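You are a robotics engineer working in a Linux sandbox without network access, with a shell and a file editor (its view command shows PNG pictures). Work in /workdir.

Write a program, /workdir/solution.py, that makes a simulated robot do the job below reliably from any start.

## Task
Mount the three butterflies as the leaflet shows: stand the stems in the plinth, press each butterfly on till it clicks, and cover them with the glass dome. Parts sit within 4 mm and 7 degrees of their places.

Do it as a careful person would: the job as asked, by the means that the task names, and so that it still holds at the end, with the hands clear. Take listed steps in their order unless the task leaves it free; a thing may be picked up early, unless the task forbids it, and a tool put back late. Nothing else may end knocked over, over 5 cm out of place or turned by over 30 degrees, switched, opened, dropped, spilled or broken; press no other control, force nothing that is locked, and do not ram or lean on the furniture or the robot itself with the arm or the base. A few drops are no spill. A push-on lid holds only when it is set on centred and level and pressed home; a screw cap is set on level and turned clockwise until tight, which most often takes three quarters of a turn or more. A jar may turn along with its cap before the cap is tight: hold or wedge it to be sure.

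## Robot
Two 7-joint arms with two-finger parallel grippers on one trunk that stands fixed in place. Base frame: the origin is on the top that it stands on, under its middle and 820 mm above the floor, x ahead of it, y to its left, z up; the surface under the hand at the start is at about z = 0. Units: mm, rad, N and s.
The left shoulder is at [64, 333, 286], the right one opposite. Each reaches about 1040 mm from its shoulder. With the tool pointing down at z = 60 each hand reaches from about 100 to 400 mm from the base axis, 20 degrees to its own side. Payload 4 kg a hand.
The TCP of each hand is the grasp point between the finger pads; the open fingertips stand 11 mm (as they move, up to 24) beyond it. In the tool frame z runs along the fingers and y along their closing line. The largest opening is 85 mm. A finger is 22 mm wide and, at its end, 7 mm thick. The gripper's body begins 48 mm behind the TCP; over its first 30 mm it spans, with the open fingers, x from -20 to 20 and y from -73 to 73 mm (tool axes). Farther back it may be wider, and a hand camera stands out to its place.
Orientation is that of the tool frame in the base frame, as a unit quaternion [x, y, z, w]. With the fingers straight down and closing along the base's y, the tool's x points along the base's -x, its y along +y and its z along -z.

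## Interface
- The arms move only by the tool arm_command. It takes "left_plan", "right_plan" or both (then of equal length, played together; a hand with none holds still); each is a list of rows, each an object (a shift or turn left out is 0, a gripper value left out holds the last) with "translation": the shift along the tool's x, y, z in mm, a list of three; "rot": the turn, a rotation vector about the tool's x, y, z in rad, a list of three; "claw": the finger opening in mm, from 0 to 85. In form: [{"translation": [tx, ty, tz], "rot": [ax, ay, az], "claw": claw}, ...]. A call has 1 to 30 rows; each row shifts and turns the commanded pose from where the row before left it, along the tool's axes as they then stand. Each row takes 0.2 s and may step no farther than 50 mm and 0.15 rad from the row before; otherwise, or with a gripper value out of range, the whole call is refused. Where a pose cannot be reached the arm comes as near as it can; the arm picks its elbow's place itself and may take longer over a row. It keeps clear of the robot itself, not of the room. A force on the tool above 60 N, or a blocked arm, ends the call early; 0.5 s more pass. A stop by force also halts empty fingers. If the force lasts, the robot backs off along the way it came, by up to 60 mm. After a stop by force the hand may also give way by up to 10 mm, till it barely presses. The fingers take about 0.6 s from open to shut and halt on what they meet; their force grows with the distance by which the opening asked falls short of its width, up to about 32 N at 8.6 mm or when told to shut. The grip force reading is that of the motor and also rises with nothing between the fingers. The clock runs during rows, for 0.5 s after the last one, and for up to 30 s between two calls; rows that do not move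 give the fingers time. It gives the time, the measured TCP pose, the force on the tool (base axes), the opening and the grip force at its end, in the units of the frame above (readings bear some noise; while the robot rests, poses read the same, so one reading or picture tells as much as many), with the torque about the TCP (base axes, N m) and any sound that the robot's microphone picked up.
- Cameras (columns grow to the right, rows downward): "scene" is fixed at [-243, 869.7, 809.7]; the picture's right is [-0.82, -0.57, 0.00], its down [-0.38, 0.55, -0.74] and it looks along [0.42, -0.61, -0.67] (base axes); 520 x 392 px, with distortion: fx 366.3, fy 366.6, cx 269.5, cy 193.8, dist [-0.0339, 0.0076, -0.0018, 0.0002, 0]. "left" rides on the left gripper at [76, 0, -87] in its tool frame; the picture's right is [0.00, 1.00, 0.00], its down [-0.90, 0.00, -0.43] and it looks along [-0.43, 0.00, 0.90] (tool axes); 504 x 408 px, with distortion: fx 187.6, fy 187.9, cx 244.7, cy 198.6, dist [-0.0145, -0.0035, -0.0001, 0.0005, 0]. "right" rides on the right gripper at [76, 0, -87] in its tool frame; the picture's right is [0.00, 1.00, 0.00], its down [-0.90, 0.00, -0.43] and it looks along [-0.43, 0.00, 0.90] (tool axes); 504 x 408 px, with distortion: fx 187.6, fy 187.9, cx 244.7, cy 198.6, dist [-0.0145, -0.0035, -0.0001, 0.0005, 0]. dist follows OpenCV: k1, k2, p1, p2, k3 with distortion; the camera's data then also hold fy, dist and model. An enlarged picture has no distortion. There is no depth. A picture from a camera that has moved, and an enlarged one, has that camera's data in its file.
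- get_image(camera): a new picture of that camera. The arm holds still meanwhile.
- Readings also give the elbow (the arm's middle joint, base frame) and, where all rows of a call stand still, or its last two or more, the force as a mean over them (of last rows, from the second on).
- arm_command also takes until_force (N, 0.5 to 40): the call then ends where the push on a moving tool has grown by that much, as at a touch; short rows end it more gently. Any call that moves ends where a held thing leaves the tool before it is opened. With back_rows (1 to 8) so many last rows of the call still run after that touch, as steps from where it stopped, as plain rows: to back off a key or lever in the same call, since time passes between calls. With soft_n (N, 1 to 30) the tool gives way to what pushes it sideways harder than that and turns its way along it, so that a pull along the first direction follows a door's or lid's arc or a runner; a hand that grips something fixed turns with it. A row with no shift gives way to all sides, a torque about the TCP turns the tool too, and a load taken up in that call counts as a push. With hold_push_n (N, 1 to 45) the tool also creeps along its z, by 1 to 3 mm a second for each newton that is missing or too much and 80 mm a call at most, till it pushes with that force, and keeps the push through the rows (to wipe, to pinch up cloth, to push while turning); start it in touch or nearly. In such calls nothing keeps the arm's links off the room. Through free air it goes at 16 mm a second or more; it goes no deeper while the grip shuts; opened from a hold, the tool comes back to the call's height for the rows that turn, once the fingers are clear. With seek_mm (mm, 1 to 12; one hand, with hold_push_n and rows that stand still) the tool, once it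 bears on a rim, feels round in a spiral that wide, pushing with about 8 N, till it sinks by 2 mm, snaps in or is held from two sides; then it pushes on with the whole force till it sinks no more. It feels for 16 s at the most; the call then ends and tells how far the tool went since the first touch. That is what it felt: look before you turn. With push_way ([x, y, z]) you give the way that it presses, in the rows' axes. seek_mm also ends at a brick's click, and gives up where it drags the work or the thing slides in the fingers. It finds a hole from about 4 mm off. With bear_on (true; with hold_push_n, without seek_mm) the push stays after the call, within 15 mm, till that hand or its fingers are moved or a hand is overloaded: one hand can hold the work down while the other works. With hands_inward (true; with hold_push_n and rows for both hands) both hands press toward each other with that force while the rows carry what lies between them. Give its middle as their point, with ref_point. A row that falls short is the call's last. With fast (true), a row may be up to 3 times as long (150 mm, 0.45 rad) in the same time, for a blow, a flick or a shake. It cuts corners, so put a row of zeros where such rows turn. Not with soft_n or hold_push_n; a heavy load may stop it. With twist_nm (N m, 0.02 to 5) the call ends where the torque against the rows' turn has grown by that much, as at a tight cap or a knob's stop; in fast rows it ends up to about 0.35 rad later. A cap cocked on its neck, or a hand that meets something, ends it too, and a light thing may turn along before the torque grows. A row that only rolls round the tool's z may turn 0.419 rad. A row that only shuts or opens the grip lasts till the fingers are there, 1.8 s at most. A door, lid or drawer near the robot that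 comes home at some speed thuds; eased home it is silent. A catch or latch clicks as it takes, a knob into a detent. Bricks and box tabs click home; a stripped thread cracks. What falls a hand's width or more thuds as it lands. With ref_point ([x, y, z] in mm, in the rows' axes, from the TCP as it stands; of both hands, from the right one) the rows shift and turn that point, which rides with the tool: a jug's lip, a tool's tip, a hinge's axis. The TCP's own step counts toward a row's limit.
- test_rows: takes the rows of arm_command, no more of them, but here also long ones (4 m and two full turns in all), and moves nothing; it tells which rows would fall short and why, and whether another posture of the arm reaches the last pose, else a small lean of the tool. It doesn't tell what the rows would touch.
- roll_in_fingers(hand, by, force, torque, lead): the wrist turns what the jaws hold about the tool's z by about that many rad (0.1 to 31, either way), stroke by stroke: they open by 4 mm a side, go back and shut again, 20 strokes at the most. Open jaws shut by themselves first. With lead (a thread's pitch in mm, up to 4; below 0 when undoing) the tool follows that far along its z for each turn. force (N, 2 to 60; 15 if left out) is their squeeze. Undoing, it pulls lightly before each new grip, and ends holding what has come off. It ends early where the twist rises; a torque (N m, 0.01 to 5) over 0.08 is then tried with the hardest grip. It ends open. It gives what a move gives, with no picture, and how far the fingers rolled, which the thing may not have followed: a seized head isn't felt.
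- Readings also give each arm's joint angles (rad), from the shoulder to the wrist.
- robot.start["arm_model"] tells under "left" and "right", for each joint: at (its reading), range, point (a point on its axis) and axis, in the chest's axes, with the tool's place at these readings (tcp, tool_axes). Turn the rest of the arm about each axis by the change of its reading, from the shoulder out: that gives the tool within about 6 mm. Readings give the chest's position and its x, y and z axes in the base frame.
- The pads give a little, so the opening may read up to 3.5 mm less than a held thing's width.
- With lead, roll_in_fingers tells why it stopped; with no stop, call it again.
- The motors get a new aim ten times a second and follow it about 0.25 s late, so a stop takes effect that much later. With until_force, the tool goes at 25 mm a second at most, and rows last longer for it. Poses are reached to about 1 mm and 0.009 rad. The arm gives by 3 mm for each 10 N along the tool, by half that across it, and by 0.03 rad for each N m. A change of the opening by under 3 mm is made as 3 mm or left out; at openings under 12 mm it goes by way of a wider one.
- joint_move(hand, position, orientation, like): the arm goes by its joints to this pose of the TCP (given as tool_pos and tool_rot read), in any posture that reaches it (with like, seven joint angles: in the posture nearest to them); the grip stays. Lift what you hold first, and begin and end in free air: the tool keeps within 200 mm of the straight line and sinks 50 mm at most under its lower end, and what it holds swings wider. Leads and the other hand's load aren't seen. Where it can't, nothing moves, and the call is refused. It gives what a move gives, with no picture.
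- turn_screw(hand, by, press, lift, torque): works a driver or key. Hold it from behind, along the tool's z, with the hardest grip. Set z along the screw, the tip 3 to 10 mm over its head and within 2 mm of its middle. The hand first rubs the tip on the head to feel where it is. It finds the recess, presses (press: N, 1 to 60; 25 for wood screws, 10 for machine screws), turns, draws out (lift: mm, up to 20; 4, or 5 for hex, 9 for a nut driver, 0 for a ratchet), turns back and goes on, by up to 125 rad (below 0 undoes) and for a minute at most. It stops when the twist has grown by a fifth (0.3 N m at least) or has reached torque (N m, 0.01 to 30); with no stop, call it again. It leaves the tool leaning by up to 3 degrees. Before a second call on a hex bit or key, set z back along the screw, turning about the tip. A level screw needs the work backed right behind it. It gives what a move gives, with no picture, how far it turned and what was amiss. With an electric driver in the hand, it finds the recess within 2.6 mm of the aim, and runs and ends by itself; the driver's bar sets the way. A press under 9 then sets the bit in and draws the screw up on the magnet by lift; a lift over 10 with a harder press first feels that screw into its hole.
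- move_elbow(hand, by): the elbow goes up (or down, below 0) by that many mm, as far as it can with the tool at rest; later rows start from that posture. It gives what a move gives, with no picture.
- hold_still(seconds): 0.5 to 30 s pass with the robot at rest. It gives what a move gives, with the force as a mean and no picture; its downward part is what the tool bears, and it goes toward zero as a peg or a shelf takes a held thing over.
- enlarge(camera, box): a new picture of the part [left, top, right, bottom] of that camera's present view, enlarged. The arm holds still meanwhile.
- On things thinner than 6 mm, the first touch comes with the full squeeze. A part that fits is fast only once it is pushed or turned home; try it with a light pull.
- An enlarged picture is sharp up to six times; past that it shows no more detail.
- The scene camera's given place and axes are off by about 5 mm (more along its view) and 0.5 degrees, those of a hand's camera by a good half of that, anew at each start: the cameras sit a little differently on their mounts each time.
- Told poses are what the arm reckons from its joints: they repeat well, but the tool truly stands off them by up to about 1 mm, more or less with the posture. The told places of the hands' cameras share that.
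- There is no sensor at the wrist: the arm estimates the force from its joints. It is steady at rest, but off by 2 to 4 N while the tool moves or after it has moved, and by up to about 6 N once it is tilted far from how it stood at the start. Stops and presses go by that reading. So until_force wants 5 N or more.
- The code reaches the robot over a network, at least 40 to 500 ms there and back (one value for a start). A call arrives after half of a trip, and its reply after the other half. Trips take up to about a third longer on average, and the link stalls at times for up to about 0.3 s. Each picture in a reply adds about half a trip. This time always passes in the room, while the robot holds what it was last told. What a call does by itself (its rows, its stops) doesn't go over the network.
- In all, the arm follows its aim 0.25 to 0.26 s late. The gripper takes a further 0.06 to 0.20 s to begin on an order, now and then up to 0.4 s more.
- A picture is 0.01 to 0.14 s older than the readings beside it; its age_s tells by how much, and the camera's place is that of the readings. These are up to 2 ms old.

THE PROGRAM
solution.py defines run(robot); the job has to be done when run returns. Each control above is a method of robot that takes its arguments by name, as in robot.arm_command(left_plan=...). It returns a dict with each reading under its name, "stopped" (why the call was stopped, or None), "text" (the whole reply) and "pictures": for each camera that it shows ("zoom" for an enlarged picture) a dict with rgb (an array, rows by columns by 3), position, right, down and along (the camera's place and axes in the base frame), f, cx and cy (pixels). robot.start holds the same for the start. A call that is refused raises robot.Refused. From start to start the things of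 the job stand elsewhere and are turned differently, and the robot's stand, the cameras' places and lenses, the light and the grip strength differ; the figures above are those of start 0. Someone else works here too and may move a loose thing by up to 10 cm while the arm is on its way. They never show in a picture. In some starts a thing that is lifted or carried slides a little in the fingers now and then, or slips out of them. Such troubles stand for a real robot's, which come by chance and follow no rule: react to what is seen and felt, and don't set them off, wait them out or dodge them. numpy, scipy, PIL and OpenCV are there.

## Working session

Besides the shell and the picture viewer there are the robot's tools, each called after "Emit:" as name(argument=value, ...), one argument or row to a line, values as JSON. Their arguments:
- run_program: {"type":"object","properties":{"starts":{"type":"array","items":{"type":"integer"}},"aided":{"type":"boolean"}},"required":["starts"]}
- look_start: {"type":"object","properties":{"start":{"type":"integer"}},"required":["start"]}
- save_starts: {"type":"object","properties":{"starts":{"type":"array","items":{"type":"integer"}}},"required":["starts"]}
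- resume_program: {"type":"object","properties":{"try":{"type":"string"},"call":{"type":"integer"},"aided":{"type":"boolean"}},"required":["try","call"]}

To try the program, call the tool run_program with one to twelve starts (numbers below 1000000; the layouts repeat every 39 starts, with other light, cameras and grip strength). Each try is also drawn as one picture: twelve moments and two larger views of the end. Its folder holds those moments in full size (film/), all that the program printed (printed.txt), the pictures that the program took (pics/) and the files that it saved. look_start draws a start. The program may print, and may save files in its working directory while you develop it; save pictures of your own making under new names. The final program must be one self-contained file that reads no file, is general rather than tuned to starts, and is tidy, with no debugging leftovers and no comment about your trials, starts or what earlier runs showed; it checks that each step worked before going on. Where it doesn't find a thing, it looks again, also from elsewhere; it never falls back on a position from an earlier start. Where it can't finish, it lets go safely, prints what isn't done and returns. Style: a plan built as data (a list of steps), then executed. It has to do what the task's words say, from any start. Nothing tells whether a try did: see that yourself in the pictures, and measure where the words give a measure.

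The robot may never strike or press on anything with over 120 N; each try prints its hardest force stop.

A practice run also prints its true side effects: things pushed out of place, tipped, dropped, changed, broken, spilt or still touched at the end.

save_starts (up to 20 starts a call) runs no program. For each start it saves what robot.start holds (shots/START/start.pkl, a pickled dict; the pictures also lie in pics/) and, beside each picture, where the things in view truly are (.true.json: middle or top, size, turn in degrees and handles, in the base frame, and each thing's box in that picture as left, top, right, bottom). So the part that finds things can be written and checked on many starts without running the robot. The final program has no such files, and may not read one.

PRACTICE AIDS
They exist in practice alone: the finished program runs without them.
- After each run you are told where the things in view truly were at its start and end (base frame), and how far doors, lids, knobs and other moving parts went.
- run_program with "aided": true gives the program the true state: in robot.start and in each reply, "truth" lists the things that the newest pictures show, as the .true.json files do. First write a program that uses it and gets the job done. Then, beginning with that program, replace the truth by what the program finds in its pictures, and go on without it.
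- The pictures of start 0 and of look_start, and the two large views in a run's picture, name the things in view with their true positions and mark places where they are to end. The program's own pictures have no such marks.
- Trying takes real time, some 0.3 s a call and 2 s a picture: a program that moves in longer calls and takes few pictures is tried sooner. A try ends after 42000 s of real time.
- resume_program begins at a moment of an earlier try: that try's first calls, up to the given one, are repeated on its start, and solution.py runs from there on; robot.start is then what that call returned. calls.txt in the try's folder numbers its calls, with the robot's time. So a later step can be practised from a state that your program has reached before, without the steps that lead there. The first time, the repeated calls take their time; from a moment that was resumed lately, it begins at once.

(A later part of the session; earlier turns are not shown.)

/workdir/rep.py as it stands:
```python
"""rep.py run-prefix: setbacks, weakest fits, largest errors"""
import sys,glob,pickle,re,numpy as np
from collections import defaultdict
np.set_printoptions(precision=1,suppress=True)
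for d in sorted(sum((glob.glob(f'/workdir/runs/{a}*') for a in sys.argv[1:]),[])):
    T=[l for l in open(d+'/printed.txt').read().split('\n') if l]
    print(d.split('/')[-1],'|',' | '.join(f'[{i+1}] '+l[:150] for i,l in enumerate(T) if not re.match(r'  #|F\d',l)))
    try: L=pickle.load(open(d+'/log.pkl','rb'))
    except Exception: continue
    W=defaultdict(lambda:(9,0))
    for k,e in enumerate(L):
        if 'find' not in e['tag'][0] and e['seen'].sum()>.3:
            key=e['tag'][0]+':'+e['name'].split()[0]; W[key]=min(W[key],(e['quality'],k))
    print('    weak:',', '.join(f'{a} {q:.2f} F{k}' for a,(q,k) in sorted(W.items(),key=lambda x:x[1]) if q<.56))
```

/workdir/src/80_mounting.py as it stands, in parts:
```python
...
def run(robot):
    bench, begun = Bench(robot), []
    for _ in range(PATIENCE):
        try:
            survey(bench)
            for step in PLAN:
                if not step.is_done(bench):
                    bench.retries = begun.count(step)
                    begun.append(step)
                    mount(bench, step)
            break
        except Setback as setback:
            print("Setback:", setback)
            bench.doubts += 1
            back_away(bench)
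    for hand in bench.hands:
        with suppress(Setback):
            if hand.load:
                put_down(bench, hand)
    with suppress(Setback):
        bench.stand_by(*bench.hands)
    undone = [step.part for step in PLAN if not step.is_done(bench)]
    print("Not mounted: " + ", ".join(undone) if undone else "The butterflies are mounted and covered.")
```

Emit:
run_program(
  starts=[73,74,75,79,80,85,91,95,98,86,87,88],
  aided=true,
)

```text
start 73: the program ran to its end; ended at 1052 s after 626 calls; force stops 0; side effects: none; picture: runs/030_start73/film.png
truly, at the start (base frame, mm): long brass stem middle [315.0, -203.0, 65.0], turned -90.0 degrees; medium brass stem middle [239.0, -203.0, 50.0], turned -90.0 degrees; short brass stem middle [277.0, -203.0, 35.0], turned -90.0 degrees; glass dome middle [242.0, -86.0, 98.0], turned -53.0 degrees; blue enamel butterfly middle [181.0, -240.0, 11.0], turned -88.0 degrees; orange enamel butterfly middle [297.0, -421.0, 38.0], turned -90.0 degrees; yellow enamel butterfly middle [255.0, -421.0, 38.0], turned -90.0 degrees; nail lamp plug middle [618.0, -150.0, 260.0], turned -90.0 degrees; wax warmer plug middle [618.0, 50.0, 260.0], turned -90.0 degrees; oil diffuser plug middle [618.0, -640.0, 260.0], turned -90.0 degrees; lavender oil bottle pump middle [349.0, -715.0, 157.0], slid to -0.0 (shut 0.0, open 14.0); make-up lamp switch middle [618.0, -240.0, 375.0], turned to 50.0 degrees (shut 0.0, open 50.0); oil diffuser lid middle [490.0, -700.0, 108.0], turned to -0.0 degrees (shut 0.0, open 100.0); battery charger plug middle [618.0, -505.0, 260.0], turned -90.0 degrees; perfume bottle middle [524.0, -603.0, 510.0], turned -91.0 degrees; curling wand plug middle [618.0, -440.0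, 260.0], turned -90.0 degrees
truly, at the end (base frame, mm): long brass stem middle [297.0, -302.0, 67.0], turned -91.0 degrees; medium brass stem middle [266.0, -285.0, 52.0], turned -75.0 degrees; short brass stem middle [266.0, -320.0, 37.0], turned -135.0 degrees; glass dome middle [276.0, -303.0, 114.0], turned -55.0 degrees; blue enamel butterfly middle [297.0, -302.0, 131.0], turned -90.0 degrees; orange enamel butterfly middle [266.0, -285.0, 101.0], turned 90.0 degrees; yellow enamel butterfly middle [266.0, -320.0, 71.0], turned -90.0 degrees; lavender oil bottle pump middle [349.0, -715.0, 157.0], slid to -0.0 (shut 0.0, open 14.0); hair dryer switch middle [313.0, 263.0, 48.0], turned to -0.0 degrees (shut 0.0, open 50.0); roller heater lid middle [484.0, 215.0, 102.0], turned to -0.0 degrees (shut 0.0, open 95.0); hair dryer middle [295.0, 230.0, 36.0], turned -90.0 degrees; curling wand switch middle [235.0, -530.0, 44.0], turned to -0.0 degrees (shut 0.0, open 50.0); lavender oil bottle middle [355.0, -715.0, 67.0], turned -90.0 degrees; perfume bottle middle [524.0, -603.0, 510.0], turned -91.0 degrees; curling wand middle [240.0, -630.0, 18.0], turned -90.0 degrees; roller heater switch middle [415.0, 140.0, 28.0], turned to -0.0 degrees (shut 0.0, open 50.0)
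truly, parts that move: lavender oil bottle pump slides from 0 (shut) to 14 (open) mm: -0 at the start, -0 to -0 on the way, -0 at the end; make-up lamp switch turns from 0 (shut) to 50 (open) degrees: 50 at the start, 50 to 50 on the way, 50 at the end; oil diffuser lid turns from 0 (shut) to 100 (open) degrees: -0 at the start, -0 to -0 on the way, -0 at the end; wax heat dial turns from 0 (shut) to 140 (open) degrees: 0 at the start, 0 to 0 on the way, 0 at the end; curling wand switch turns from 0 (shut) to 50 (open) degrees: -0 at the start, -0 to -0 on the way, -0 at the end; ring box lid turns from 0 (shut) to 115 (open) degrees: -0 at the start, -0 to -0 on the way, -0 at the end; nail lamp button slides from 0 (shut) to 3 (open) mm: -0 at the start, -0 to -0 on the way, -0 at the end; roller heater switch turns from 0 (shut) to 50 (open) degrees: -0 at the start, -0 to -0 on the way, -0 at the end

start 74: the program ran to its end; ended at 1155 s after 701 calls; force stops 0; side effects: none; picture: runs/030_start74/film.png
truly, at the start (base frame, mm): long brass stem middle [315.0, -203.0, 65.0], turned -90.0 degrees; medium brass stem middle [239.0, -203.0, 50.0], turned -90.0 degrees; short brass stem middle [303.0, -33.0, 23.0], turned -100.0 degrees; glass dome middle [275.0, -112.0, 98.0], turned -90.0 degrees; blue enamel butterfly middle [185.0, -187.0, 10.0], turned 102.0 degrees; orange enamel butterfly middle [297.0, -421.0, 38.0], turned -90.0 degrees; yellow enamel butterfly middle [184.0, -336.0, 10.0], turned 108.0 degrees; nail lamp plug middle [618.0, -150.0, 260.0], turned -90.0 degrees; wax warmer plug middle [618.0, 50.0, 260.0], turned -90.0 degrees; lavender oil bottle pump middle [349.0, -715.0, 157.0], slid to -0.0 (shut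 0.0, open 14.0); oil diffuser plug middle [618.0, -640.0, 260.0], turned -90.0 degrees; oil diffuser lid middle [490.0, -700.0, 108.0], turned to -0.0 degrees (shut 0.0, open 100.0); battery charger plug middle [618.0, -505.0, 260.0], turned -90.0 degrees; perfume bottle middle [524.0, -603.0, 510.0], turned -91.0 degrees; nail lamp cord middle [603.0, -142.0, 81.0]; perfume bottle middle [530.0, -658.0, 521.0], turned -89.0 degrees
truly, at the end (base frame, mm): long brass stem middle [295.0, -305.0, 67.0], turned -75.0 degrees; medium brass stem middle [265.0, -287.0, 52.0], turned -15.0 degrees; short brass stem middle [264.0, -323.0, 37.0], turned 125.0 degrees; glass dome middle [275.0, -305.0, 114.0], turned -91.0 degrees; blue enamel butterfly middle [295.0, -305.0, 131.0], turned 90.0 degrees; orange enamel butterfly middle [265.0, -287.0, 101.0], turned -90.0 degrees; yellow enamel butterfly middle [264.0, -323.0, 71.0], turned -90.0 degrees; lavender oil bottle pump middle [349.0, -715.0, 157.0], slid to -0.0 (shut 0.0, open 14.0); hair dryer switch middle [313.0, 263.0, 48.0], turned to -0.0 degrees (shut 0.0, open 50.0); roller heater lid middle [484.0, 215.0, 102.0], turned to -0.0 degrees (shut 0.0, open 95.0); hair dryer middle [295.0, 230.0, 36.0], turned -90.0 degrees; curling wand switch middle [235.0, -530.0, 44.0], turned to -0.0 degrees (shut 0.0, open 50.0); lavender oil bottle middle [355.0, -715.0, 67.0], turned -90.0 degrees; perfume bottle middle [524.0, -603.0, 510.0], turned -91.0 degrees; curling wand middle [240.0, -630.0, 18.0], turned -90.0 degrees; perfume bottle middle [530.0, -658.0, 521.0], turned -89.0 degrees
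truly, parts that move: lavender oil bottle pump slides from 0 (shut) to 14 (open) mm: -0 at the start, -0 to -0 on the way, -0 at the end; oil diffuser lid turns from 0 (shut) to 100 (open) degrees: -0 at the start, -0 to -0 on the way, -0 at the end; wax heat dial turns from 0 (shut) to 140 (open) degrees: 0 at the start, 0 to 0 on the way, 0 at the end; curling wand switch turns from 0 (shut) to 50 (open) degrees: -0 at the start, -0 to -0 on the way, -0 at the end; ring box lid turns from 0 (shut) to 115 (open) degrees: -0 at the start, -0 to -0 on the way, -0 at the end; nail lamp button slides from 0 (shut) to 3 (open) mm: -0 at the start, -0 to -0 on the way, -0 at the end; roller heater switch turns from 0 (shut) to 50 (open) degrees: -0 at the start, -0 to -0 on the way, -0 at the end; roller heater lid turns from 0 (shut) to 95 (open) degrees: -0 at the start, -0 to -0 on the way, -0 at the end

start 75: the program ran to its end; ended at 658 s after 493 calls; force stops 0; side effects: none; picture: runs/030_start75/film.png
truly, at the start (base frame, mm): long brass stem middle [315.0, -253.0, 65.0], turned -90.0 degrees; medium brass stem middle [239.0, -253.0, 50.0], turned -90.0 degrees; short brass stem middle [325.0, -84.0, 23.0], turned 174.0 degrees; glass dome middle [225.0, -164.0, 98.0], turned 80.0 degrees; blue enamel butterfly middle [213.0, -471.0, 38.0], turned -90.0 degrees; orange enamel butterfly middle [297.0, -471.0, 38.0], turned -90.0 degrees; yellow enamel butterfly middle [255.0, -471.0, 38.0], turned -90.0 degrees; oil diffuser plug middle [618.0, -690.0, 260.0], turned -90.0 degrees; wax warmer plug middle [618.0, 0.0, 260.0], turned -90.0 degrees; battery charger plug middle [618.0, -555.0, 260.0], turned -90.0 degrees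; lavender oil bottle pump middle [349.0, -765.0, 157.0], slid to -0.0 (shut 0.0, open 14.0); perfume bottle middle [524.0, -653.0, 510.0], turned -91.0 degrees; oil diffuser lid middle [490.0, -750.0, 108.0], turned to -0.0 degrees (shut 0.0, open 100.0); curling wand plug middle [618.0, -490.0, 260.0], turned -90.0 degrees; perfume bottle middle [539.0, -583.0, 515.0], turned -92.0 degrees; perfume bottle middle [543.0, -517.0, 517.0], turned -98.0 degrees
truly, at the end (base frame, mm): long brass stem middle [296.0, -356.0, 67.0], turned -105.0 degrees; medium brass stem middle [263.0, -337.0, 52.0], turned -60.0 degrees; short brass stem middle [264.0, -373.0, 37.0], turned 83.0 degrees; glass dome middle [274.0, -356.0, 114.0], turned 80.0 degrees; blue enamel butterfly middle [296.0, -356.0, 131.0], turned -89.0 degrees; orange enamel butterfly middle [264.0, -337.0, 101.0], turned -90.0 degrees; yellow enamel butterfly middle [264.0, -373.0, 71.0], turned -90.0 degrees; lavender oil bottle pump middle [349.0, -765.0, 157.0], slid to -0.0 (shut 0.0, open 14.0); hair dryer switch middle [313.0, 213.0, 48.0], turned to -0.0 degrees (shut 0.0, open 50.0); roller heater lid middle [484.0, 165.0, 102.0], turned to -0.0 degrees (shut 0.0, open 95.0); hair dryer middle [295.0, 180.0, 36.0], turned -90.0 degrees; curling wand switch middle [235.0, -580.0, 44.0], turned to -0.0 degrees (shut 0.0, open 50.0); lavender oil bottle middle [355.0, -765.0, 67.0], turned -90.0 degrees; perfume bottle middle [524.0, -653.0, 510.0], turned -91.0 degrees; curling wand middle [240.0, -680.0, 18.0], turned -90.0 degrees; roller heater switch middle [415.0, 90.0, 28.0], turned to -0.0 degrees (shut 0.0, open 50.0)
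truly, parts that move: lavender oil bottle pump slides from 0 (shut) to 14 (open) mm: -0 at the start, -0 to -0 on the way, -0 at the end; oil diffuser lid turns from 0 (shut) to 100 (open) degrees: -0 at the start, -0 to -0 on the way, -0 at the end; wax heat dial turns from 0 (shut) to 140 (open) degrees: 0 at the start, 0 to 0 on the way, 0 at the end; ring box lid turns from 0 (shut) to 115 (open) degrees: -0 at the start, -0 to -0 on the way, -0 at the end; nail lamp button slides from 0 (shut) to 3 (open) mm: -0 at the start, -0 to -0 on the way, -0 at the end; curling wand switch turns from 0 (shut) to 50 (open) degrees: -0 at the start, -0 to -0 on the way, -0 at the end; roller heater switch turns from 0 (shut) to 50 (open) degrees: -0 at the start, -0 to -0 on the way, -0 at the end; roller heater lid turns from 0 (shut) to 95 (open) degrees: -0 at the start, -0 to -0 on the way, -0 at the end

start 79: the program ran to its end; ended at 669 s after 491 calls; force stops 0; side effects: none; picture: runs/030_start79/film.png
truly, at the start (base frame, mm): long brass stem middle [315.0, -203.0, 65.0], turned -90.0 degrees; medium brass stem middle [239.0, -203.0, 50.0], turned -90.0 degrees; short brass stem middle [347.0, -207.0, 31.0], turned -157.0 degrees; glass dome middle [290.0, -67.0, 98.0], turned 92.0 degrees; blue enamel butterfly middle [202.0, -394.0, 15.0], turned 38.0 degrees; orange enamel butterfly middle [297.0, -421.0, 38.0], turned -90.0 degrees; yellow enamel butterfly middle [255.0, -421.0, 38.0], turned -90.0 degrees; nail lamp plug middle [618.0, -150.0, 260.0], turned -90.0 degrees; wax warmer plug middle [618.0, 50.0, 260.0], turned -90.0 degrees; curling wand cord middle [500.0, -446.0, 49.0]; nail lamp cord middle [603.0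, -141.0, 81.0]; curling wand switch middle [235.0, -530.0, 44.0], turned to -0.0 degrees (shut 0.0, open 50.0); rechargeable cell middle [341.0, -531.0, 8.0], turned -70.0 degrees; curling wand plug middle [618.0, -440.0, 260.0], turned -90.0 degrees; battery charger plug middle [618.0, -505.0, 260.0], turned -90.0 degrees; nail lamp button middle [505.0, -275.0, 109.0], slid to -0.0 (shut 0.0, open 3.0)
truly, at the end (base frame, mm): long brass stem middle [296.0, -305.0, 67.0], turned -90.0 degrees; medium brass stem middle [265.0, -287.0, 52.0], turned -30.0 degrees; short brass stem middle [265.0, -324.0, 37.0], turned -85.0 degrees; glass dome middle [275.0, -306.0, 114.0], turned 90.0 degrees; blue enamel butterfly middle [296.0, -305.0, 131.0], turned -90.0 degrees; orange enamel butterfly middle [265.0, -287.0, 101.0], turned -90.0 degrees; yellow enamel butterfly middle [265.0, -324.0, 71.0], turned -90.0 degrees; lavender oil bottle pump middle [349.0, -715.0, 157.0], slid to -0.0 (shut 0.0, open 14.0); hair dryer switch middle [313.0, 263.0, 48.0], turned to -0.0 degrees (shut 0.0, open 50.0); roller heater lid middle [484.0, 215.0, 102.0], turned to -0.0 degrees (shut 0.0, open 95.0); hair dryer middle [295.0, 230.0, 36.0], turned -90.0 degrees; curling wand switch middle [235.0, -530.0, 44.0], turned to -0.0 degrees (shut 0.0, open 50.0); lavender oil bottle middle [355.0, -715.0, 67.0], turned -90.0 degrees; curling wand middle [240.0, -630.0, 18.0], turned -90.0 degrees; roller heater switch middle [415.0, 140.0, 28.0], turned to -0.0 degrees (shut 0.0, open 50.0); oil diffuser lid middle [490.0, -700.0, 108.0], turned to -0.0 degrees (shut 0.0, open 100.0)
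truly, parts that move: curling wand switch turns from 0 (shut) to 50 (open) degrees: -0 at the start, -0 to -0 on the way, -0 at the end; nail lamp button slides from 0 (shut) to 3 (open) mm: -0 at the start, -0 to -0 on the way, -0 at the end; wax heat dial turns from 0 (shut) to 140 (open) degrees: 0 at the start, 0 to 0 on the way, 0 at the end; lavender oil bottle pump slides from 0 (shut) to 14 (open) mm: -0 at the start, -0 to -0 on the way, -0 at the end; oil diffuser lid turns from 0 (shut) to 100 (open) degrees: -0 at the start, -0 to -0 on the way, -0 at the end; roller heater switch turns from 0 (shut) to 50 (open) degrees: -0 at the start, -0 to -0 on the way, -0 at the end; roller heater lid turns from 0 (shut) to 95 (open) degrees: -0 at the start, -0 to -0 on the way, -0 at the end; hair dryer switch turns from 0 (shut) to 50 (open) degrees: -0 at the start, -0 to -0 on the way, -0 at the end

start 80: the program ran to its end; ended at 893 s after 597 calls; force stops 0; side effects: none; picture: runs/030_start80/film.png
truly, at the start (base frame, mm): long brass stem middle [315.0, -203.0, 65.0], turned -90.0 degrees; medium brass stem middle [239.0, -203.0, 50.0], turned -90.0 degrees; short brass stem middle [354.0, -208.0, 31.0], turned -144.0 degrees; glass dome middle [292.0, -83.0, 98.0], turned 178.0 degrees; blue enamel butterfly middle [197.0, -405.0, 13.0], turned -98.0 degrees; orange enamel butterfly middle [297.0, -421.0, 38.0], turned -90.0 degrees; yellow enamel butterfly middle [255.0, -421.0, 38.0], turned -90.0 degrees; nail lamp plug middle [618.0, -150.0, 260.0], turned -90.0 degrees; wax warmer plug middle [618.0, 50.0, 260.0], turned -90.0 degrees; perfume bottle middle [543.0, -467.0, 517.0], turned -98.0 degrees; perfume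 bottle middle [539.0, -533.0, 515.0], turned -92.0 degrees; perfume bottle middle [524.0, -603.0, 510.0], turned -91.0 degrees; battery charger plug middle [618.0, -505.0, 260.0], turned -90.0 degrees; curling wand plug middle [618.0, -440.0, 260.0], turned -90.0 degrees; toothbrush charger plug middle [618.0, -350.0, 260.0], turned -90.0 degrees; nail lamp cord middle [603.0, -142.0, 81.0]
truly, at the end (base frame, mm): long brass stem middle [297.0, -301.0, 67.0], turned -105.0 degrees; medium brass stem middle [266.0, -282.0, 52.0], turned -121.0 degrees; short brass stem middle [266.0, -320.0, 37.0], turned -66.0 degrees; glass dome middle [276.0, -301.0, 114.0], turned 147.0 degrees; blue enamel butterfly middle [297.0, -301.0, 131.0], turned 90.0 degrees; orange enamel butterfly middle [266.0, -282.0, 101.0], turned 89.0 degrees; yellow enamel butterfly middle [266.0, -320.0, 71.0], turned -90.0 degrees; lavender oil bottle pump middle [349.0, -715.0, 157.0], slid to -0.0 (shut 0.0, open 14.0); hair dryer switch middle [313.0, 263.0, 48.0], turned to -0.0 degrees (shut 0.0, open 50.0); roller heater lid middle [484.0, 215.0, 102.0], turned to -0.0 degrees (shut 0.0, open 95.0); hair dryer middle [295.0, 230.0, 36.0], turned -90.0 degrees; curling wand switch middle [235.0, -530.0, 44.0], turned to -0.0 degrees (shut 0.0, open 50.0); perfume bottle middle [524.0, -603.0, 510.0], turned -91.0 degrees; lavender oil bottle middle [355.0, -715.0, 67.0], turned -90.0 degrees; curling wand middle [240.0, -630.0, 18.0], turned -90.0 degrees; roller heater switch middle [415.0, 140.0, 28.0], turned to -0.0 degrees (shut 0.0, open 50.0)
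truly, parts that move: wax heat dial turns from 0 (shut) to 140 (open) degrees: 0 at the start, 0 to 0 on the way, 0 at the end; lavender oil bottle pump slides from 0 (shut) to 14 (open) mm: -0 at the start, -0 to -0 on the way, -0 at the end; curling wand switch turns from 0 (shut) to 50 (open) degrees: -0 at the start, -0 to -0 on the way, -0 at the end; nail lamp button slides from 0 (shut) to 3 (open) mm: -0 at the start, -0 to -0 on the way, -0 at the end; roller heater switch turns from 0 (shut) to 50 (open) degrees: -0 at the start, -0 to -0 on the way, -0 at the end; roller heater lid turns from 0 (shut) to 95 (open) degrees: -0 at the start, -0 to -0 on the way, -0 at the end; hair dryer switch turns from 0 (shut) to 50 (open) degrees: -0 at the start, -0 to -0 on the way, -0 at the end; oil diffuser lid turns from 0 (shut) to 100 (open) degrees: -0 at the start, -0 to -0 on the way, -0 at the end

start 85: the program ran to its end; ended at 1021 s after 670 calls; force stops 0; side effects: none; picture: runs/030_start85/film.png
truly, at the start (base frame, mm): long brass stem middle [365.0, -203.0, 65.0], turned -90.0 degrees; medium brass stem middle [289.0, -203.0, 50.0], turned -90.0 degrees; short brass stem middle [274.0, -34.0, 23.0], turned -90.0 degrees; glass dome middle [359.0, -88.0, 98.0], turned -9.0 degrees; blue enamel butterfly middle [242.0, -437.0, 12.0], turned -2.0 degrees; orange enamel butterfly middle [347.0, -421.0, 38.0], turned -90.0 degrees; yellow enamel butterfly middle [305.0, -421.0, 38.0], turned -90.0 degrees; battery charger plug middle [668.0, -505.0, 260.0], turned -90.0 degrees; oil diffuser plug middle [668.0, -640.0, 260.0], turned -90.0 degrees; lavender oil bottle pump middle [399.0, -715.0, 157.0], slid to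 -0.0 (shut 0.0, open 14.0); oil diffuser lid middle [540.0, -700.0, 108.0], turned to -0.0 degrees (shut 0.0, open 100.0); curling wand plug middle [668.0, -440.0, 260.0], turned -90.0 degrees; oil diffuser cord middle [653.0, -629.0, 83.0]; nail lamp plug middle [668.0, -150.0, 260.0], turned -90.0 degrees; wax warmer plug middle [668.0, 50.0, 260.0], turned -90.0 degrees; battery charger cord middle [649.0, -489.0, 86.0]
truly, at the end (base frame, mm): long brass stem middle [346.0, -306.0, 67.0], turned 53.0 degrees; medium brass stem middle [315.0, -288.0, 52.0], turned -105.0 degrees; short brass stem middle [314.0, -324.0, 37.0], turned 11.0 degrees; glass dome middle [326.0, -306.0, 114.0], turned -10.0 degrees; blue enamel butterfly middle [346.0, -306.0, 131.0], turned -90.0 degrees; orange enamel butterfly middle [315.0, -288.0, 101.0], turned 90.0 degrees; yellow enamel butterfly middle [314.0, -324.0, 71.0], turned -90.0 degrees; lavender oil bottle pump middle [399.0, -715.0, 157.0], slid to -0.0 (shut 0.0, open 14.0); hair dryer switch middle [363.0, 263.0, 48.0], turned to -0.0 degrees (shut 0.0, open 50.0); roller heater lid middle [534.0, 215.0, 102.0], turned to -0.0 degrees (shut 0.0, open 95.0); hair dryer middle [345.0, 230.0, 36.0], turned -90.0 degrees; curling wand switch middle [285.0, -530.0, 44.0], turned to -0.0 degrees (shut 0.0, open 50.0); lavender oil bottle middle [405.0, -715.0, 67.0], turned -90.0 degrees; curling wand middle [290.0, -630.0, 18.0], turned -90.0 degrees; roller heater switch middle [465.0, 140.0, 28.0], turned to -0.0 degrees (shut 0.0, open 50.0); oil diffuser lid middle [540.0, -700.0, 108.0], turned to -0.0 degrees (shut 0.0, open 100.0)
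truly, parts that move: lavender oil bottle pump slides from 0 (shut) to 14 (open) mm: -0 at the start, -0 to -0 on the way, -0 at the end; oil diffuser lid turns from 0 (shut) to 100 (open) degrees: -0 at the start, -0 to -0 on the way, -0 at the end; curling wand switch turns from 0 (shut) to 50 (open) degrees: -0 at the start, -0 to -0 on the way, -0 at the end; wax heat dial turns from 0 (shut) to 140 (open) degrees: 0 at the start, 0 to 0 on the way, 0 at the end; nail lamp button slides from 0 (shut) to 3 (open) mm: -0 at the start, -0 to -0 on the way, -0 at the end; make-up lamp switch turns from 0 (shut) to 50 (open) degrees: 50 at the start, 50 to 50 on the way, 50 at the end; roller heater switch turns from 0 (shut) to 50 (open) degrees: -0 at the start, -0 to -0 on the way, -0 at the end; roller heater lid turns from 0 (shut) to 95 (open) degrees: -0 at the start, -0 to -0 on the way, -0 at the end

start 91: the program ran to its end; ended at 996 s after 597 calls; force stops 0; side effects: none; picture: runs/030_start91/film.png
truly, at the start (base frame, mm): long brass stem middle [365.0, -153.0, 65.0], turned -90.0 degrees; medium brass stem middle [289.0, -153.0, 50.0], turned -90.0 degrees; short brass stem middle [372.0, -10.0, 31.0], turned -103.0 degrees; glass dome middle [278.0, -62.0, 98.0], turned 80.0 degrees; blue enamel butterfly middle [263.0, -371.0, 38.0], turned -90.0 degrees; orange enamel butterfly middle [347.0, -371.0, 38.0], turned -90.0 degrees; yellow enamel butterfly middle [305.0, -371.0, 38.0], turned -90.0 degrees; nail lamp plug middle [668.0, -100.0, 260.0], turned -90.0 degrees; wax warmer plug middle [668.0, 100.0, 260.0], turned -90.0 degrees; lavender oil bottle pump middle [399.0, -665.0, 157.0], slid to -0.0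 (shut 0.0, open 14.0); nail lamp cord middle [653.0, -91.0, 81.0]; nail lamp button middle [555.0, -225.0, 109.0], slid to -0.0 (shut 0.0, open 3.0); wax warmer middle [525.0, 40.0, 38.0], turned -90.0 degrees; lavender oil bottle middle [405.0, -665.0, 67.0], turned -90.0 degrees; oil diffuser lid middle [540.0, -650.0, 108.0], turned to -0.0 degrees (shut 0.0, open 100.0); nail lamp middle [535.0, -170.0, 53.0], turned -90.0 degrees
truly, at the end (base frame, mm): long brass stem middle [346.0, -256.0, 67.0], turned -90.0 degrees; medium brass stem middle [315.0, -238.0, 52.0], turned 179.0 degrees; short brass stem middle [315.0, -273.0, 37.0], turned 106.0 degrees; glass dome middle [325.0, -256.0, 114.0], turned 75.0 degrees; blue enamel butterfly middle [346.0, -256.0, 131.0], turned -91.0 degrees; orange enamel butterfly middle [315.0, -238.0, 101.0], turned -91.0 degrees; yellow enamel butterfly middle [315.0, -273.0, 71.0], turned -90.0 degrees; lavender oil bottle pump middle [399.0, -665.0, 157.0], slid to -0.0 (shut 0.0, open 14.0); hair dryer switch middle [363.0, 313.0, 48.0], turned to -0.0 degrees (shut 0.0, open 50.0); roller heater lid middle [534.0, 265.0, 102.0], turned to -0.0 degrees (shut 0.0, open 95.0); hair dryer middle [345.0, 280.0, 36.0], turned -90.0 degrees; curling wand switch middle [285.0, -480.0, 44.0], turned to -0.0 degrees (shut 0.0, open 50.0); lavender oil bottle middle [405.0, -665.0, 67.0], turned -90.0 degrees; curling wand middle [290.0, -580.0, 18.0], turned -90.0 degrees; roller heater switch middle [465.0, 190.0, 28.0], turned to -0.0 degrees (shut 0.0, open 50.0); oil diffuser lid middle [540.0, -650.0, 108.0], turned to -0.0 degrees (shut 0.0, open 100.0)
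truly, parts that move: lavender oil bottle pump slides from 0 (shut) to 14 (open) mm: -0 at the start, -0 to -0 on the way, -0 at the end; nail lamp button slides from 0 (shut) to 3 (open) mm: -0 at the start, -0 to -0 on the way, -0 at the end; oil diffuser lid turns from 0 (shut) to 100 (open) degrees: -0 at the start, -0 to -0 on the way, -0 at the end; curling wand switch turns from 0 (shut) to 50 (open) degrees: -0 at the start, -0 to -0 on the way, -0 at the end; wax heat dial turns from 0 (shut) to 140 (open) degrees: 0 at the start, 0 to 0 on the way, 0 at the end; sprung minus contact slides from 0 (shut) to 4 (open) mm: -0 at the start, -0 to -0 on the way, -0 at the end; roller heater switch turns from 0 (shut) to 50 (open) degrees: -0 at the start, -0 to -0 on the way, -0 at the end; roller heater lid turns from 0 (shut) to 95 (open) degrees: -0 at the start, -0 to -0 on the way, -0 at the end

start 95: the program ran to its end; ended at 1559 s after 771 calls; force stops 0; side effects: none; picture: runs/030_start95/film.png
truly, at the start (base frame, mm): long brass stem middle [315.0, -203.0, 65.0], turned -90.0 degrees; medium brass stem middle [239.0, -203.0, 50.0], turned -90.0 degrees; short brass stem middle [301.0, -55.0, 31.0], turned 7.0 degrees; glass dome middle [206.0, -94.0, 98.0], turned 171.0 degrees; blue enamel butterfly middle [213.0, -421.0, 38.0], turned -90.0 degrees; orange enamel butterfly middle [355.0, -200.0, 13.0], turned 153.0 degrees; yellow enamel butterfly middle [255.0, -421.0, 38.0], turned -90.0 degrees; nail lamp plug middle [618.0, -150.0, 260.0], turned -90.0 degrees; wax warmer plug middle [618.0, 50.0, 260.0], turned -90.0 degrees; battery charger plug middle [618.0, -505.0, 260.0], turned -90.0 degrees;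 oil diffuser plug middle [618.0, -640.0, 260.0], turned -90.0 degrees; curling wand plug middle [618.0, -440.0, 260.0], turned -90.0 degrees; perfume bottle middle [524.0, -603.0, 510.0], turned -91.0 degrees; perfume bottle middle [539.0, -533.0, 515.0], turned -92.0 degrees; oil diffuser lid middle [490.0, -700.0, 108.0], turned to -0.0 degrees (shut 0.0, open 100.0); lavender oil bottle pump middle [349.0, -715.0, 157.0], slid to -0.0 (shut 0.0, open 14.0)
truly, at the end (base frame, mm): long brass stem middle [295.0, -306.0, 67.0], turned -90.0 degrees; medium brass stem middle [264.0, -287.0, 52.0], turned -43.0 degrees; short brass stem middle [264.0, -323.0, 37.0], turned -131.0 degrees; glass dome middle [274.0, -306.0, 114.0], turned 140.0 degrees; blue enamel butterfly middle [295.0, -306.0, 131.0], turned -89.0 degrees; orange enamel butterfly middle [264.0, -287.0, 101.0], turned 90.0 degrees; yellow enamel butterfly middle [264.0, -323.0, 71.0], turned -89.0 degrees; lavender oil bottle pump middle [349.0, -715.0, 157.0], slid to -0.0 (shut 0.0, open 14.0); hair dryer switch middle [313.0, 263.0, 48.0], turned to -0.0 degrees (shut 0.0, open 50.0); hair dryer middle [295.0, 230.0, 36.0], turned -90.0 degrees; roller heater lid middle [484.0, 215.0, 102.0], turned to -0.0 degrees (shut 0.0, open 95.0); curling wand switch middle [235.0, -530.0, 44.0], turned to -0.0 degrees (shut 0.0, open 50.0); lavender oil bottle middle [355.0, -715.0, 67.0], turned -90.0 degrees; perfume bottle middle [524.0, -603.0, 510.0], turned -91.0 degrees; curling wand middle [240.0, -630.0, 18.0], turned -90.0 degrees; perfume bottle middle [530.0, -658.0, 521.0], turned -89.0 degrees
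truly, parts that move: oil diffuser lid turns from 0 (shut) to 100 (open) degrees: -0 at the start, -0 to -0 on the way, -0 at the end; lavender oil bottle pump slides from 0 (shut) to 14 (open) mm: -0 at the start, -0 to -0 on the way, -0 at the end; wax heat dial turns from 0 (shut) to 140 (open) degrees: 0 at the start, 0 to 0 on the way, 0 at the end; curling wand switch turns from 0 (shut) to 50 (open) degrees: -0 at the start, -0 to -0 on the way, -0 at the end; ring box lid turns from 0 (shut) to 115 (open) degrees: -0 at the start, -0 to -0 on the way, -0 at the end; nail lamp button slides from 0 (shut) to 3 (open) mm: -0 at the start, -0 to -0 on the way, -0 at the end; roller heater switch turns from 0 (shut) to 50 (open) degrees: -0 at the start, -0 to -0 on the way, -0 at the end; roller heater lid turns from 0 (shut) to 95 (open) degrees: -0 at the start, -0 to -0 on the way, -0 at the end

start 98: the program ran to its end; ended at 790 s after 543 calls; force stops 0; side effects: none; picture: runs/030_start98/film.png
truly, at the start (base frame, mm): long brass stem middle [315.0, -203.0, 65.0], turned -90.0 degrees; medium brass stem middle [239.0, -203.0, 50.0], turned -90.0 degrees; short brass stem middle [272.0, -14.0, 23.0], turned -120.0 degrees; glass dome middle [275.0, -112.0, 98.0], turned -90.0 degrees; blue enamel butterfly middle [213.0, -421.0, 38.0], turned -90.0 degrees; orange enamel butterfly middle [297.0, -421.0, 38.0], turned -90.0 degrees; yellow enamel butterfly middle [255.0, -421.0, 38.0], turned -90.0 degrees; lavender oil bottle pump middle [349.0, -715.0, 157.0], slid to -0.0 (shut 0.0, open 14.0); oil diffuser lid middle [490.0, -700.0, 108.0], turned to -0.0 degrees (shut 0.0, open 100.0); oil diffuser plug middle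 [618.0, -640.0, 260.0], turned -90.0 degrees; battery charger plug middle [618.0, -505.0, 260.0], turned -90.0 degrees; lavender oil bottle middle [355.0, -715.0, 67.0], turned -90.0 degrees; oil diffuser cord middle [603.0, -629.0, 83.0]; curling wand plug middle [618.0, -440.0, 260.0], turned -90.0 degrees; diffuser button middle [418.0, -700.0, 21.0], slid to -0.0 (shut 0.0, open 3.0); oil diffuser middle [487.0, -700.0, 45.0], turned -90.0 degrees
truly, at the end (base frame, mm): long brass stem middle [296.0, -306.0, 67.0], turned -75.0 degrees; medium brass stem middle [264.0, -288.0, 52.0], turned -30.0 degrees; short brass stem middle [264.0, -324.0, 37.0], turned 163.0 degrees; glass dome middle [275.0, -307.0, 114.0], turned -119.0 degrees; blue enamel butterfly middle [296.0, -306.0, 131.0], turned -91.0 degrees; orange enamel butterfly middle [264.0, -288.0, 101.0], turned 90.0 degrees; yellow enamel butterfly middle [264.0, -324.0, 71.0], turned -90.0 degrees; lavender oil bottle pump middle [349.0, -715.0, 157.0], slid to -0.0 (shut 0.0, open 14.0); hair dryer switch middle [313.0, 263.0, 48.0], turned to -0.0 degrees (shut 0.0, open 50.0); roller heater lid middle [484.0, 215.0, 102.0], turned to -0.0 degrees (shut 0.0, open 95.0); hair dryer middle [295.0, 230.0, 36.0], turned -90.0 degrees; curling wand switch middle [235.0, -530.0, 44.0], turned to -0.0 degrees (shut 0.0, open 50.0); lavender oil bottle middle [355.0, -715.0, 67.0], turned -90.0 degrees; curling wand middle [240.0, -630.0, 18.0], turned -90.0 degrees; roller heater switch middle [415.0, 140.0, 28.0], turned to -0.0 degrees (shut 0.0, open 50.0); oil diffuser lid middle [490.0, -700.0, 108.0], turned to -0.0 degrees (shut 0.0, open 100.0)
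truly, parts that move: lavender oil bottle pump slides from 0 (shut) to 14 (open) mm: -0 at the start, -0 to -0 on the way, -0 at the end; oil diffuser lid turns from 0 (shut) to 100 (open) degrees: -0 at the start, -0 to -0 on the way, -0 at the end; diffuser button slides from 0 (shut) to 3 (open) mm: -0 at the start, -0 to -0 on the way, -0 at the end; wax heat dial turns from 0 (shut) to 140 (open) degrees: 0 at the start, 0 to 0 on the way, 0 at the end; curling wand switch turns from 0 (shut) to 50 (open) degrees: -0 at the start, -0 to -0 on the way, -0 at the end; nail lamp button slides from 0 (shut) to 3 (open) mm: -0 at the start, -0 to -0 on the way, -0 at the end; make-up lamp switch turns from 0 (shut) to 50 (open) degrees: 50 at the start, 50 to 50 on the way, 50 at the end; roller heater switch turns from 0 (shut) to 50 (open) degrees: -0 at the start, -0 to -0 on the way, -0 at the end

start 86: the program ran to its end; ended at 667 s after 447 calls; force stops 0; side effects: none; picture: runs/030_start86/film.png
truly, at the start (base frame, mm): long brass stem middle [365.0, -153.0, 65.0], turned -90.0 degrees; medium brass stem middle [289.0, -153.0, 50.0], turned -90.0 degrees; short brass stem middle [327.0, -153.0, 35.0], turned -90.0 degrees; glass dome middle [249.0, -26.0, 96.0], turned -102.0 degrees; blue enamel butterfly middle [244.0, -368.0, 14.0], turned -52.0 degrees; orange enamel butterfly middle [347.0, -371.0, 38.0], turned -90.0 degrees; yellow enamel butterfly middle [305.0, -371.0, 38.0], turned -90.0 degrees; nail lamp plug middle [668.0, -100.0, 260.0], turned -90.0 degrees; lavender oil bottle pump middle [399.0, -665.0, 157.0], slid to -0.0 (shut 0.0, open 14.0); make-up lamp switch middle [668.0, -190.0, 375.0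], turned to 50.0 degrees (shut 0.0, open 50.0); wax warmer plug middle [668.0, 100.0, 260.0], turned -90.0 degrees; oil diffuser lid middle [540.0, -650.0, 108.0], turned to -0.0 degrees (shut 0.0, open 100.0); oil diffuser plug middle [668.0, -590.0, 260.0], turned -90.0 degrees; lavender oil bottle middle [405.0, -665.0, 67.0], turned -90.0 degrees; nail lamp button middle [555.0, -225.0, 109.0], slid to -0.0 (shut 0.0, open 3.0); nail lamp cord middle [653.0, -92.0, 81.0]
truly, at the end (base frame, mm): long brass stem middle [347.0, -255.0, 67.0], turned -90.0 degrees; medium brass stem middle [315.0, -238.0, 52.0], turned -105.0 degrees; short brass stem middle [315.0, -273.0, 37.0], turned -120.0 degrees; glass dome middle [326.0, -256.0, 114.0], turned -105.0 degrees; blue enamel butterfly middle [347.0, -255.0, 131.0], turned 90.0 degrees; orange enamel butterfly middle [315.0, -238.0, 101.0], turned 90.0 degrees; yellow enamel butterfly middle [315.0, -274.0, 71.0], turned -90.0 degrees; lavender oil bottle pump middle [399.0, -665.0, 157.0], slid to -0.0 (shut 0.0, open 14.0); hair dryer switch middle [363.0, 313.0, 48.0], turned to -0.0 degrees (shut 0.0, open 50.0); roller heater lid middle [534.0, 265.0, 102.0], turned to -0.0 degrees (shut 0.0, open 95.0); hair dryer middle [345.0, 280.0, 36.0], turned -90.0 degrees; lavender oil bottle middle [405.0, -665.0, 67.0], turned -90.0 degrees; curling wand switch middle [285.0, -480.0, 44.0], turned to -0.0 degrees (shut 0.0, open 50.0); curling wand middle [290.0, -580.0, 18.0], turned -90.0 degrees; roller heater switch middle [465.0, 190.0, 28.0], turned to -0.0 degrees (shut 0.0, open 50.0); oil diffuser lid middle [540.0, -650.0, 108.0], turned to -0.0 degrees (shut 0.0, open 100.0)
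truly, parts that move: lavender oil bottle pump slides from 0 (shut) to 14 (open) mm: -0 at the start, -0 to -0 on the way, -0 at the end; make-up lamp switch turns from 0 (shut) to 50 (open) degrees: 50 at the start, 50 to 50 on the way, 50 at the end; oil diffuser lid turns from 0 (shut) to 100 (open) degrees: -0 at the start, -0 to -0 on the way, -0 at the end; nail lamp button slides from 0 (shut) to 3 (open) mm: -0 at the start, -0 to -0 on the way, -0 at the end; wax heat dial turns from 0 (shut) to 140 (open) degrees: 0 at the start, 0 to 0 on the way, 0 at the end; diffuser button slides from 0 (shut) to 3 (open) mm: -0 at the start, -0 to -0 on the way, -0 at the end; curling wand switch turns from 0 (shut) to 50 (open) degrees: -0 at the start, -0 to -0 on the way, -0 at the end; sprung minus contact slides from 0 (shut) to 4 (open) mm: -0 at the start, -0 to -0 on the way, -0 at the end

start 87: the program ran to its end; ended at 797 s after 517 calls; force stops 0; side effects: none; picture: runs/030_start87/film.png
truly, at the start (base frame, mm): long brass stem middle [365.0, -203.0, 65.0], turned -90.0 degrees; medium brass stem middle [289.0, -203.0, 50.0], turned -90.0 degrees; short brass stem middle [256.0, -182.0, 31.0], turned 75.0 degrees; glass dome middle [298.0, -74.0, 98.0], turned -166.0 degrees; blue enamel butterfly middle [250.0, -439.0, 14.0], turned -119.0 degrees; orange enamel butterfly middle [347.0, -421.0, 38.0], turned -90.0 degrees; yellow enamel butterfly middle [305.0, -421.0, 38.0], turned -90.0 degrees; lavender oil bottle pump middle [399.0, -715.0, 157.0], slid to -0.0 (shut 0.0, open 14.0); battery charger plug middle [668.0, -505.0, 260.0], turned -90.0 degrees; oil diffuser plug middle [668.0, -640.0, 260.0],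 turned -90.0 degrees; wax warmer plug middle [668.0, 50.0, 260.0], turned -90.0 degrees; oil diffuser lid middle [540.0, -700.0, 108.0], turned to -0.0 degrees (shut 0.0, open 100.0); curling wand plug middle [668.0, -440.0, 260.0], turned -90.0 degrees; nail lamp plug middle [668.0, -150.0, 260.0], turned -90.0 degrees; lavender oil bottle middle [405.0, -715.0, 67.0], turned -90.0 degrees; curling wand cord middle [550.0, -446.0, 49.0]
truly, at the end (base frame, mm): long brass stem middle [346.0, -306.0, 67.0], turned -90.0 degrees; medium brass stem middle [315.0, -288.0, 52.0], turned -105.0 degrees; short brass stem middle [314.0, -324.0, 37.0], turned 33.0 degrees; glass dome middle [326.0, -306.0, 114.0], turned -165.0 degrees; blue enamel butterfly middle [346.0, -306.0, 131.0], turned -90.0 degrees; orange enamel butterfly middle [315.0, -288.0, 101.0], turned 90.0 degrees; yellow enamel butterfly middle [314.0, -324.0, 71.0], turned -90.0 degrees; lavender oil bottle pump middle [399.0, -715.0, 157.0], slid to -0.0 (shut 0.0, open 14.0); hair dryer switch middle [363.0, 263.0, 48.0], turned to -0.0 degrees (shut 0.0, open 50.0); roller heater lid middle [534.0, 215.0, 102.0], turned to -0.0 degrees (shut 0.0, open 95.0); hair dryer middle [345.0, 230.0, 36.0], turned -90.0 degrees; curling wand switch middle [285.0, -530.0, 44.0], turned to -0.0 degrees (shut 0.0, open 50.0); lavender oil bottle middle [405.0, -715.0, 67.0], turned -90.0 degrees; curling wand middle [290.0, -630.0, 18.0], turned -90.0 degrees; roller heater switch middle [465.0, 140.0, 28.0], turned to -0.0 degrees (shut 0.0, open 50.0); oil diffuser lid middle [540.0, -700.0, 108.0], turned to -0.0 degrees (shut 0.0, open 100.0)
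truly, parts that move: lavender oil bottle pump slides from 0 (shut) to 14 (open) mm: -0 at the start, -0 to -0 on the way, -0 at the end; oil diffuser lid turns from 0 (shut) to 100 (open) degrees: -0 at the start, -0 to -0 on the way, -0 at the end; curling wand switch turns from 0 (shut) to 50 (open) degrees: -0 at the start, -0 to -0 on the way, -0 at the end; wax heat dial turns from 0 (shut) to 140 (open) degrees: 0 at the start, 0 to 0 on the way, 0 at the end; nail lamp button slides from 0 (shut) to 3 (open) mm: -0 at the start, -0 to -0 on the way, -0 at the end; roller heater switch turns from 0 (shut) to 50 (open) degrees: -0 at the start, -0 to -0 on the way, -0 at the end; roller heater lid turns from 0 (shut) to 95 (open) degrees: -0 at the start, -0 to -0 on the way, -0 at the end; hair dryer switch turns from 0 (shut) to 50 (open) degrees: -0 at the start, -0 to -0 on the way, -0 at the end

start 88: the program ran to its end; ended at 914 s after 560 calls; force stops 0; side effects: none; picture: runs/030_start88/film.png
truly, at the start (base frame, mm): long brass stem middle [365.0, -153.0, 65.0], turned -90.0 degrees; medium brass stem middle [289.0, -153.0, 50.0], turned -90.0 degrees; short brass stem middle [256.0, -159.0, 31.0], turned -17.0 degrees; glass dome middle [355.0, -55.0, 98.0], turned 121.0 degrees; blue enamel butterfly middle [242.0, -85.0, 13.0], turned 70.0 degrees; orange enamel butterfly middle [347.0, -371.0, 38.0], turned -90.0 degrees; yellow enamel butterfly middle [305.0, -371.0, 38.0], turned -90.0 degrees; nail lamp plug middle [668.0, -100.0, 260.0], turned -90.0 degrees; lavender oil bottle pump middle [399.0, -665.0, 157.0], slid to -0.0 (shut 0.0, open 14.0); wax warmer plug middle [668.0, 100.0, 260.0], turned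 -90.0 degrees; curling wand switch middle [285.0, -480.0, 44.0], turned to -0.0 degrees (shut 0.0, open 50.0); nail lamp button middle [555.0, -225.0, 109.0], slid to -0.0 (shut 0.0, open 3.0); lavender oil bottle middle [405.0, -665.0, 67.0], turned -90.0 degrees; wax heat dial middle [437.0, 40.0, 40.0], turned to 0.0 degrees (shut 0.0, open 140.0); oil diffuser lid middle [540.0, -650.0, 108.0], turned to -0.0 degrees (shut 0.0, open 100.0); battery charger plug middle [668.0, -455.0, 260.0], turned -90.0 degrees
truly, at the end (base frame, mm): long brass stem middle [346.0, -256.0, 67.0], turned -75.0 degrees; medium brass stem middle [314.0, -238.0, 52.0], turned -135.0 degrees; short brass stem middle [314.0, -274.0, 37.0], turned -45.0 degrees; glass dome middle [325.0, -256.0, 114.0], turned 116.0 degrees; blue enamel butterfly middle [346.0, -256.0, 131.0], turned -90.0 degrees; orange enamel butterfly middle [314.0, -238.0, 101.0], turned -91.0 degrees; yellow enamel butterfly middle [314.0, -274.0, 71.0], turned -90.0 degrees; lavender oil bottle pump middle [399.0, -665.0, 157.0], slid to -0.0 (shut 0.0, open 14.0); hair dryer switch middle [363.0, 313.0, 48.0], turned to -0.0 degrees (shut 0.0, open 50.0); roller heater lid middle [534.0, 265.0, 102.0], turned to -0.0 degrees (shut 0.0, open 95.0); hair dryer middle [345.0, 280.0, 36.0], turned -90.0 degrees; curling wand switch middle [285.0, -480.0, 44.0], turned to -0.0 degrees (shut 0.0, open 50.0); lavender oil bottle middle [405.0, -665.0, 67.0], turned -90.0 degrees; curling wand middle [290.0, -580.0, 18.0], turned -90.0 degrees; roller heater switch middle [465.0, 190.0, 28.0], turned to -0.0 degrees (shut 0.0, open 50.0); oil diffuser lid middle [540.0, -650.0, 108.0], turned to -0.0 degrees (shut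 0.0, open 100.0)
truly, parts that move: lavender oil bottle pump slides from 0 (shut) to 14 (open) mm: -0 at the start, -0 to -0 on the way, -0 at the end; curling wand switch turns from 0 (shut) to 50 (open) degrees: -0 at the start, -0 to -0 on the way, -0 at the end; nail lamp button slides from 0 (shut) to 3 (open) mm: -0 at the start, -0 to -0 on the way, -0 at the end; wax heat dial turns from 0 (shut) to 140 (open) degrees: 0 at the start, 0 to 0 on the way, 0 at the end; oil diffuser lid turns from 0 (shut) to 100 (open) degrees: -0 at the start, -0 to -0 on the way, -0 at the end; sprung minus contact slides from 0 (shut) to 4 (open) mm: -0 at the start, -0 to -0 on the way, -0 at the end; diffuser button slides from 0 (shut) to 3 (open) mm: -0 at the start, -0 to -0 on the way, -0 at the end; roller heater switch turns from 0 (shut) to 50 (open) degrees: -0 at the start, -0 to -0 on the way, -0 at the end
```

```bash
cd /workdir && python3 rep.py 030 | sed "s/np.str_//g; s/ butterfly//g; s/Setback: //g; s/; the commanded pose is now the measured one//g" | cut -c1-900
```

```text
030_start73 | [1] victims [('orange')] | [170] MOVED dome before short stem [-7.97  7.13  0.  ] | [180] stopped in row 5 (left hand): the held thing left the tool | [330] DROP orange [ 296.7 -398.4   84.6] tilt 1.2 yaw -0.4 | [334] dev drop | [409] the right arm has fallen short | [420] stopped in row 10 (left hand): the held thing left the tool | [670] The butterflies are mounted and covered. | [671] cpu 248 pics 221
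    weak: check_on:orange 0.06 F277, fit_held:yellow 0.21 F174, gauge:short 0.53 F172
030_start74 | [1] victims [('orange')] | [344] DROP orange [ 296.6 -409.5   88. ] tilt 1.9 yaw 0.3 | [348] dev drop | [429] the plinth is not where it was | [520] MOVED blue before blue [40.48  6.75  0.  ] | [546] the blue is not where it was | [578] the blue is not where it was | [724] The butterflies are mounted and covered. | [725] cpu 239 pics 238
    weak: glance:plinth 0.02 F250, take:blue 0.07 F327, check_on:blue 0.09 F352, check_on:orange 0.22 F210, review:short 0.46 F418, review:long 0.52 F420, review:yellow 0.55 F417, review:blue 0.55 F415
030_start75 | [1] victims [('yellow')] | [250] DROP yellow [ 254.4 -472.3   56.2] tilt 3.4 yaw -0.7 | [254] dev drop | [323] MOVED plinth before orange [-9.71 -4.35  0.  ] | [350] the plinth is not where it was | [528] The butterflies are mounted and covered. | [529] cpu 82 pics 173
    weak: register:plinth 0.39 F184, review:short 0.54 F253
030_start79 | [1] victims [('blue')] | [138] MOVED dome before medium stem [ 16.23 -14.63   0.  ] | [145] the dome is not where it was | [372] DROP blue [ 187.2 -375.8   99. ] tilt 86.3 yaw -51.8 | [376] dev drop | [529] The butterflies are mounted and covered. | [530] cpu 114 pics 174
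    weak: glance:dome 0.14 F145, check_on:dome 0.20 F165
030_start80 | [1] victims [('long stem')] | [114] DROP long stem [ 315.6 -201.5   28.8] tilt 0.1 yaw -0.1 | [118] dev drop | [374] the fingers met something on their way to the blue | [410] the fingers did not get hold of the blue | [447] the blue had to be pushed clear | [540] MOVED dome before dome [-17.81   1.95   0.  ] | [544] the dome is not where it was | [628] The butterflies are mounted and covered. | [629] cpu 189 pics 232
    weak: check_on:blue 0.13 F334, take:dome 0.16 F383, fit_held:long 0.25 F157, review:medium 0.52 F424, review:short 0.54 F423
030_start85 | [1] victims [('short stem')] | [96] MOVED long stem before long stem [10.18  3.08  0.  ] | [106] the long stem is not where it was | [144] stopped in row 8 (right hand): the held thing left the tool | [345] DROP short stem [284.8 -69.5 184. ] tilt 9.5 yaw -23.0 | [349] dev drop | [402] stopped in row 6 (right hand): the held thing left the tool | [714] The butterflies are mounted and covered. | [715] cpu 202 pics 247
    weak: check_on:long 0.09 F180, check_on:short 0.10 F311, take:long 0.20 F130
030_start86 | [1] victims [('medium stem')] | [162] MOVED plinth before short stem [ 27.68 -50.44   0.  ] | [170] the plinth is not where it was | [463] The butterflies are mounted and covered. | [464] cpu 125 pics 150
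    weak: glance:plinth 0.12 F118, review:short 0.48 F219, review:long 0.53 F221
030_start87 | [1] victims [('short stem')] | [194] DROP short stem [ 274.7 -226.1   70.4] tilt 2.0 yaw -13.7 | [198] dev drop | [338] MOVED plinth before orange [-50.38  17.58   0.  ] | [341] the plinth is not where it was | [548] The butterflies are mounted and covered. | [549] cpu 147 pics 177
    weak: check_on:short 0.05 F180, glance:plinth 0.06 F239, review:long 0.55 F313, review:medium 0.55 F312
030_start88 | [1] victims [('short stem')] | [209] DROP short stem [ 255.  -159.7   23.6] tilt 0.8 yaw -0.2 | [213] dev drop | [279] MOVED plinth before yellow [-13.84  38.27   0.  ] | [287] the plinth is not where it was | [584] The butterflies are mounted and covered. | [585] cpu 247 pics 191
    weak: glance:plinth 0.10 F190
030_start91 | [1] victims [('orange')] | [277] MOVED orange before orange [21.38 48.06  0.  ] | [283] the orange is not where it was | [324] DROP orange [ 316.6 -246.1  103.3] tilt 0.7 yaw -0.1 | [328] dev drop | [359] cannot find the orange | [415] cannot find the orange | [639] The butterflies are mounted and covered. | [640] cpu 313 pics 232
    weak: take:orange 0.05 F147, check_on:orange 0.11 F172, review:blue 0.52 F509
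030_start95 | [1] victims [('orange')] | [138] MOVED dome before medium stem [-16.55 -31.6    0.  ] | [145] the dome is not where it was | [332] stopped in row 1 (left hand): the held thing left the tool | [368] stopped in row 1 (left hand): the held thing left the tool | [402] the orange had to be pushed clear | [448] DROP orange [ 343.6 -182.9   59.4] tilt 98.0 yaw 85.0 | [452] dev drop | [489] stopped in row 9 (left hand): the held thing left the tool | [526] the orange had to be pushed clear | [700] stopped in row 5 (right hand): the held thing left the tool | [786] The butterflies are mounted and covered. | [787] cpu 314 pics 302
    weak: check_on:orange 0.10 F440, check_on:dome 0.10 F162, glance:dome 0.11 F142, review:short 0.46 F538, review:medium 0.52 F539, review:blue 0.56 F535
030_start98 | [1] victims [('short stem')] | [201] DROP short stem [278.9 -98.2 217.7] tilt 21.1 yaw -62.5 | [205] dev drop | [434] MOVED blue before blue [-11.71  12.12   0.  ] | [444] the blue is not where it was | [594] The butterflies are mounted and covered. | [595] cpu 121 pics 182
    weak: check_on:short 0.05 F151, check_on:blue 0.19 F293, take:blue 0.19 F268
```

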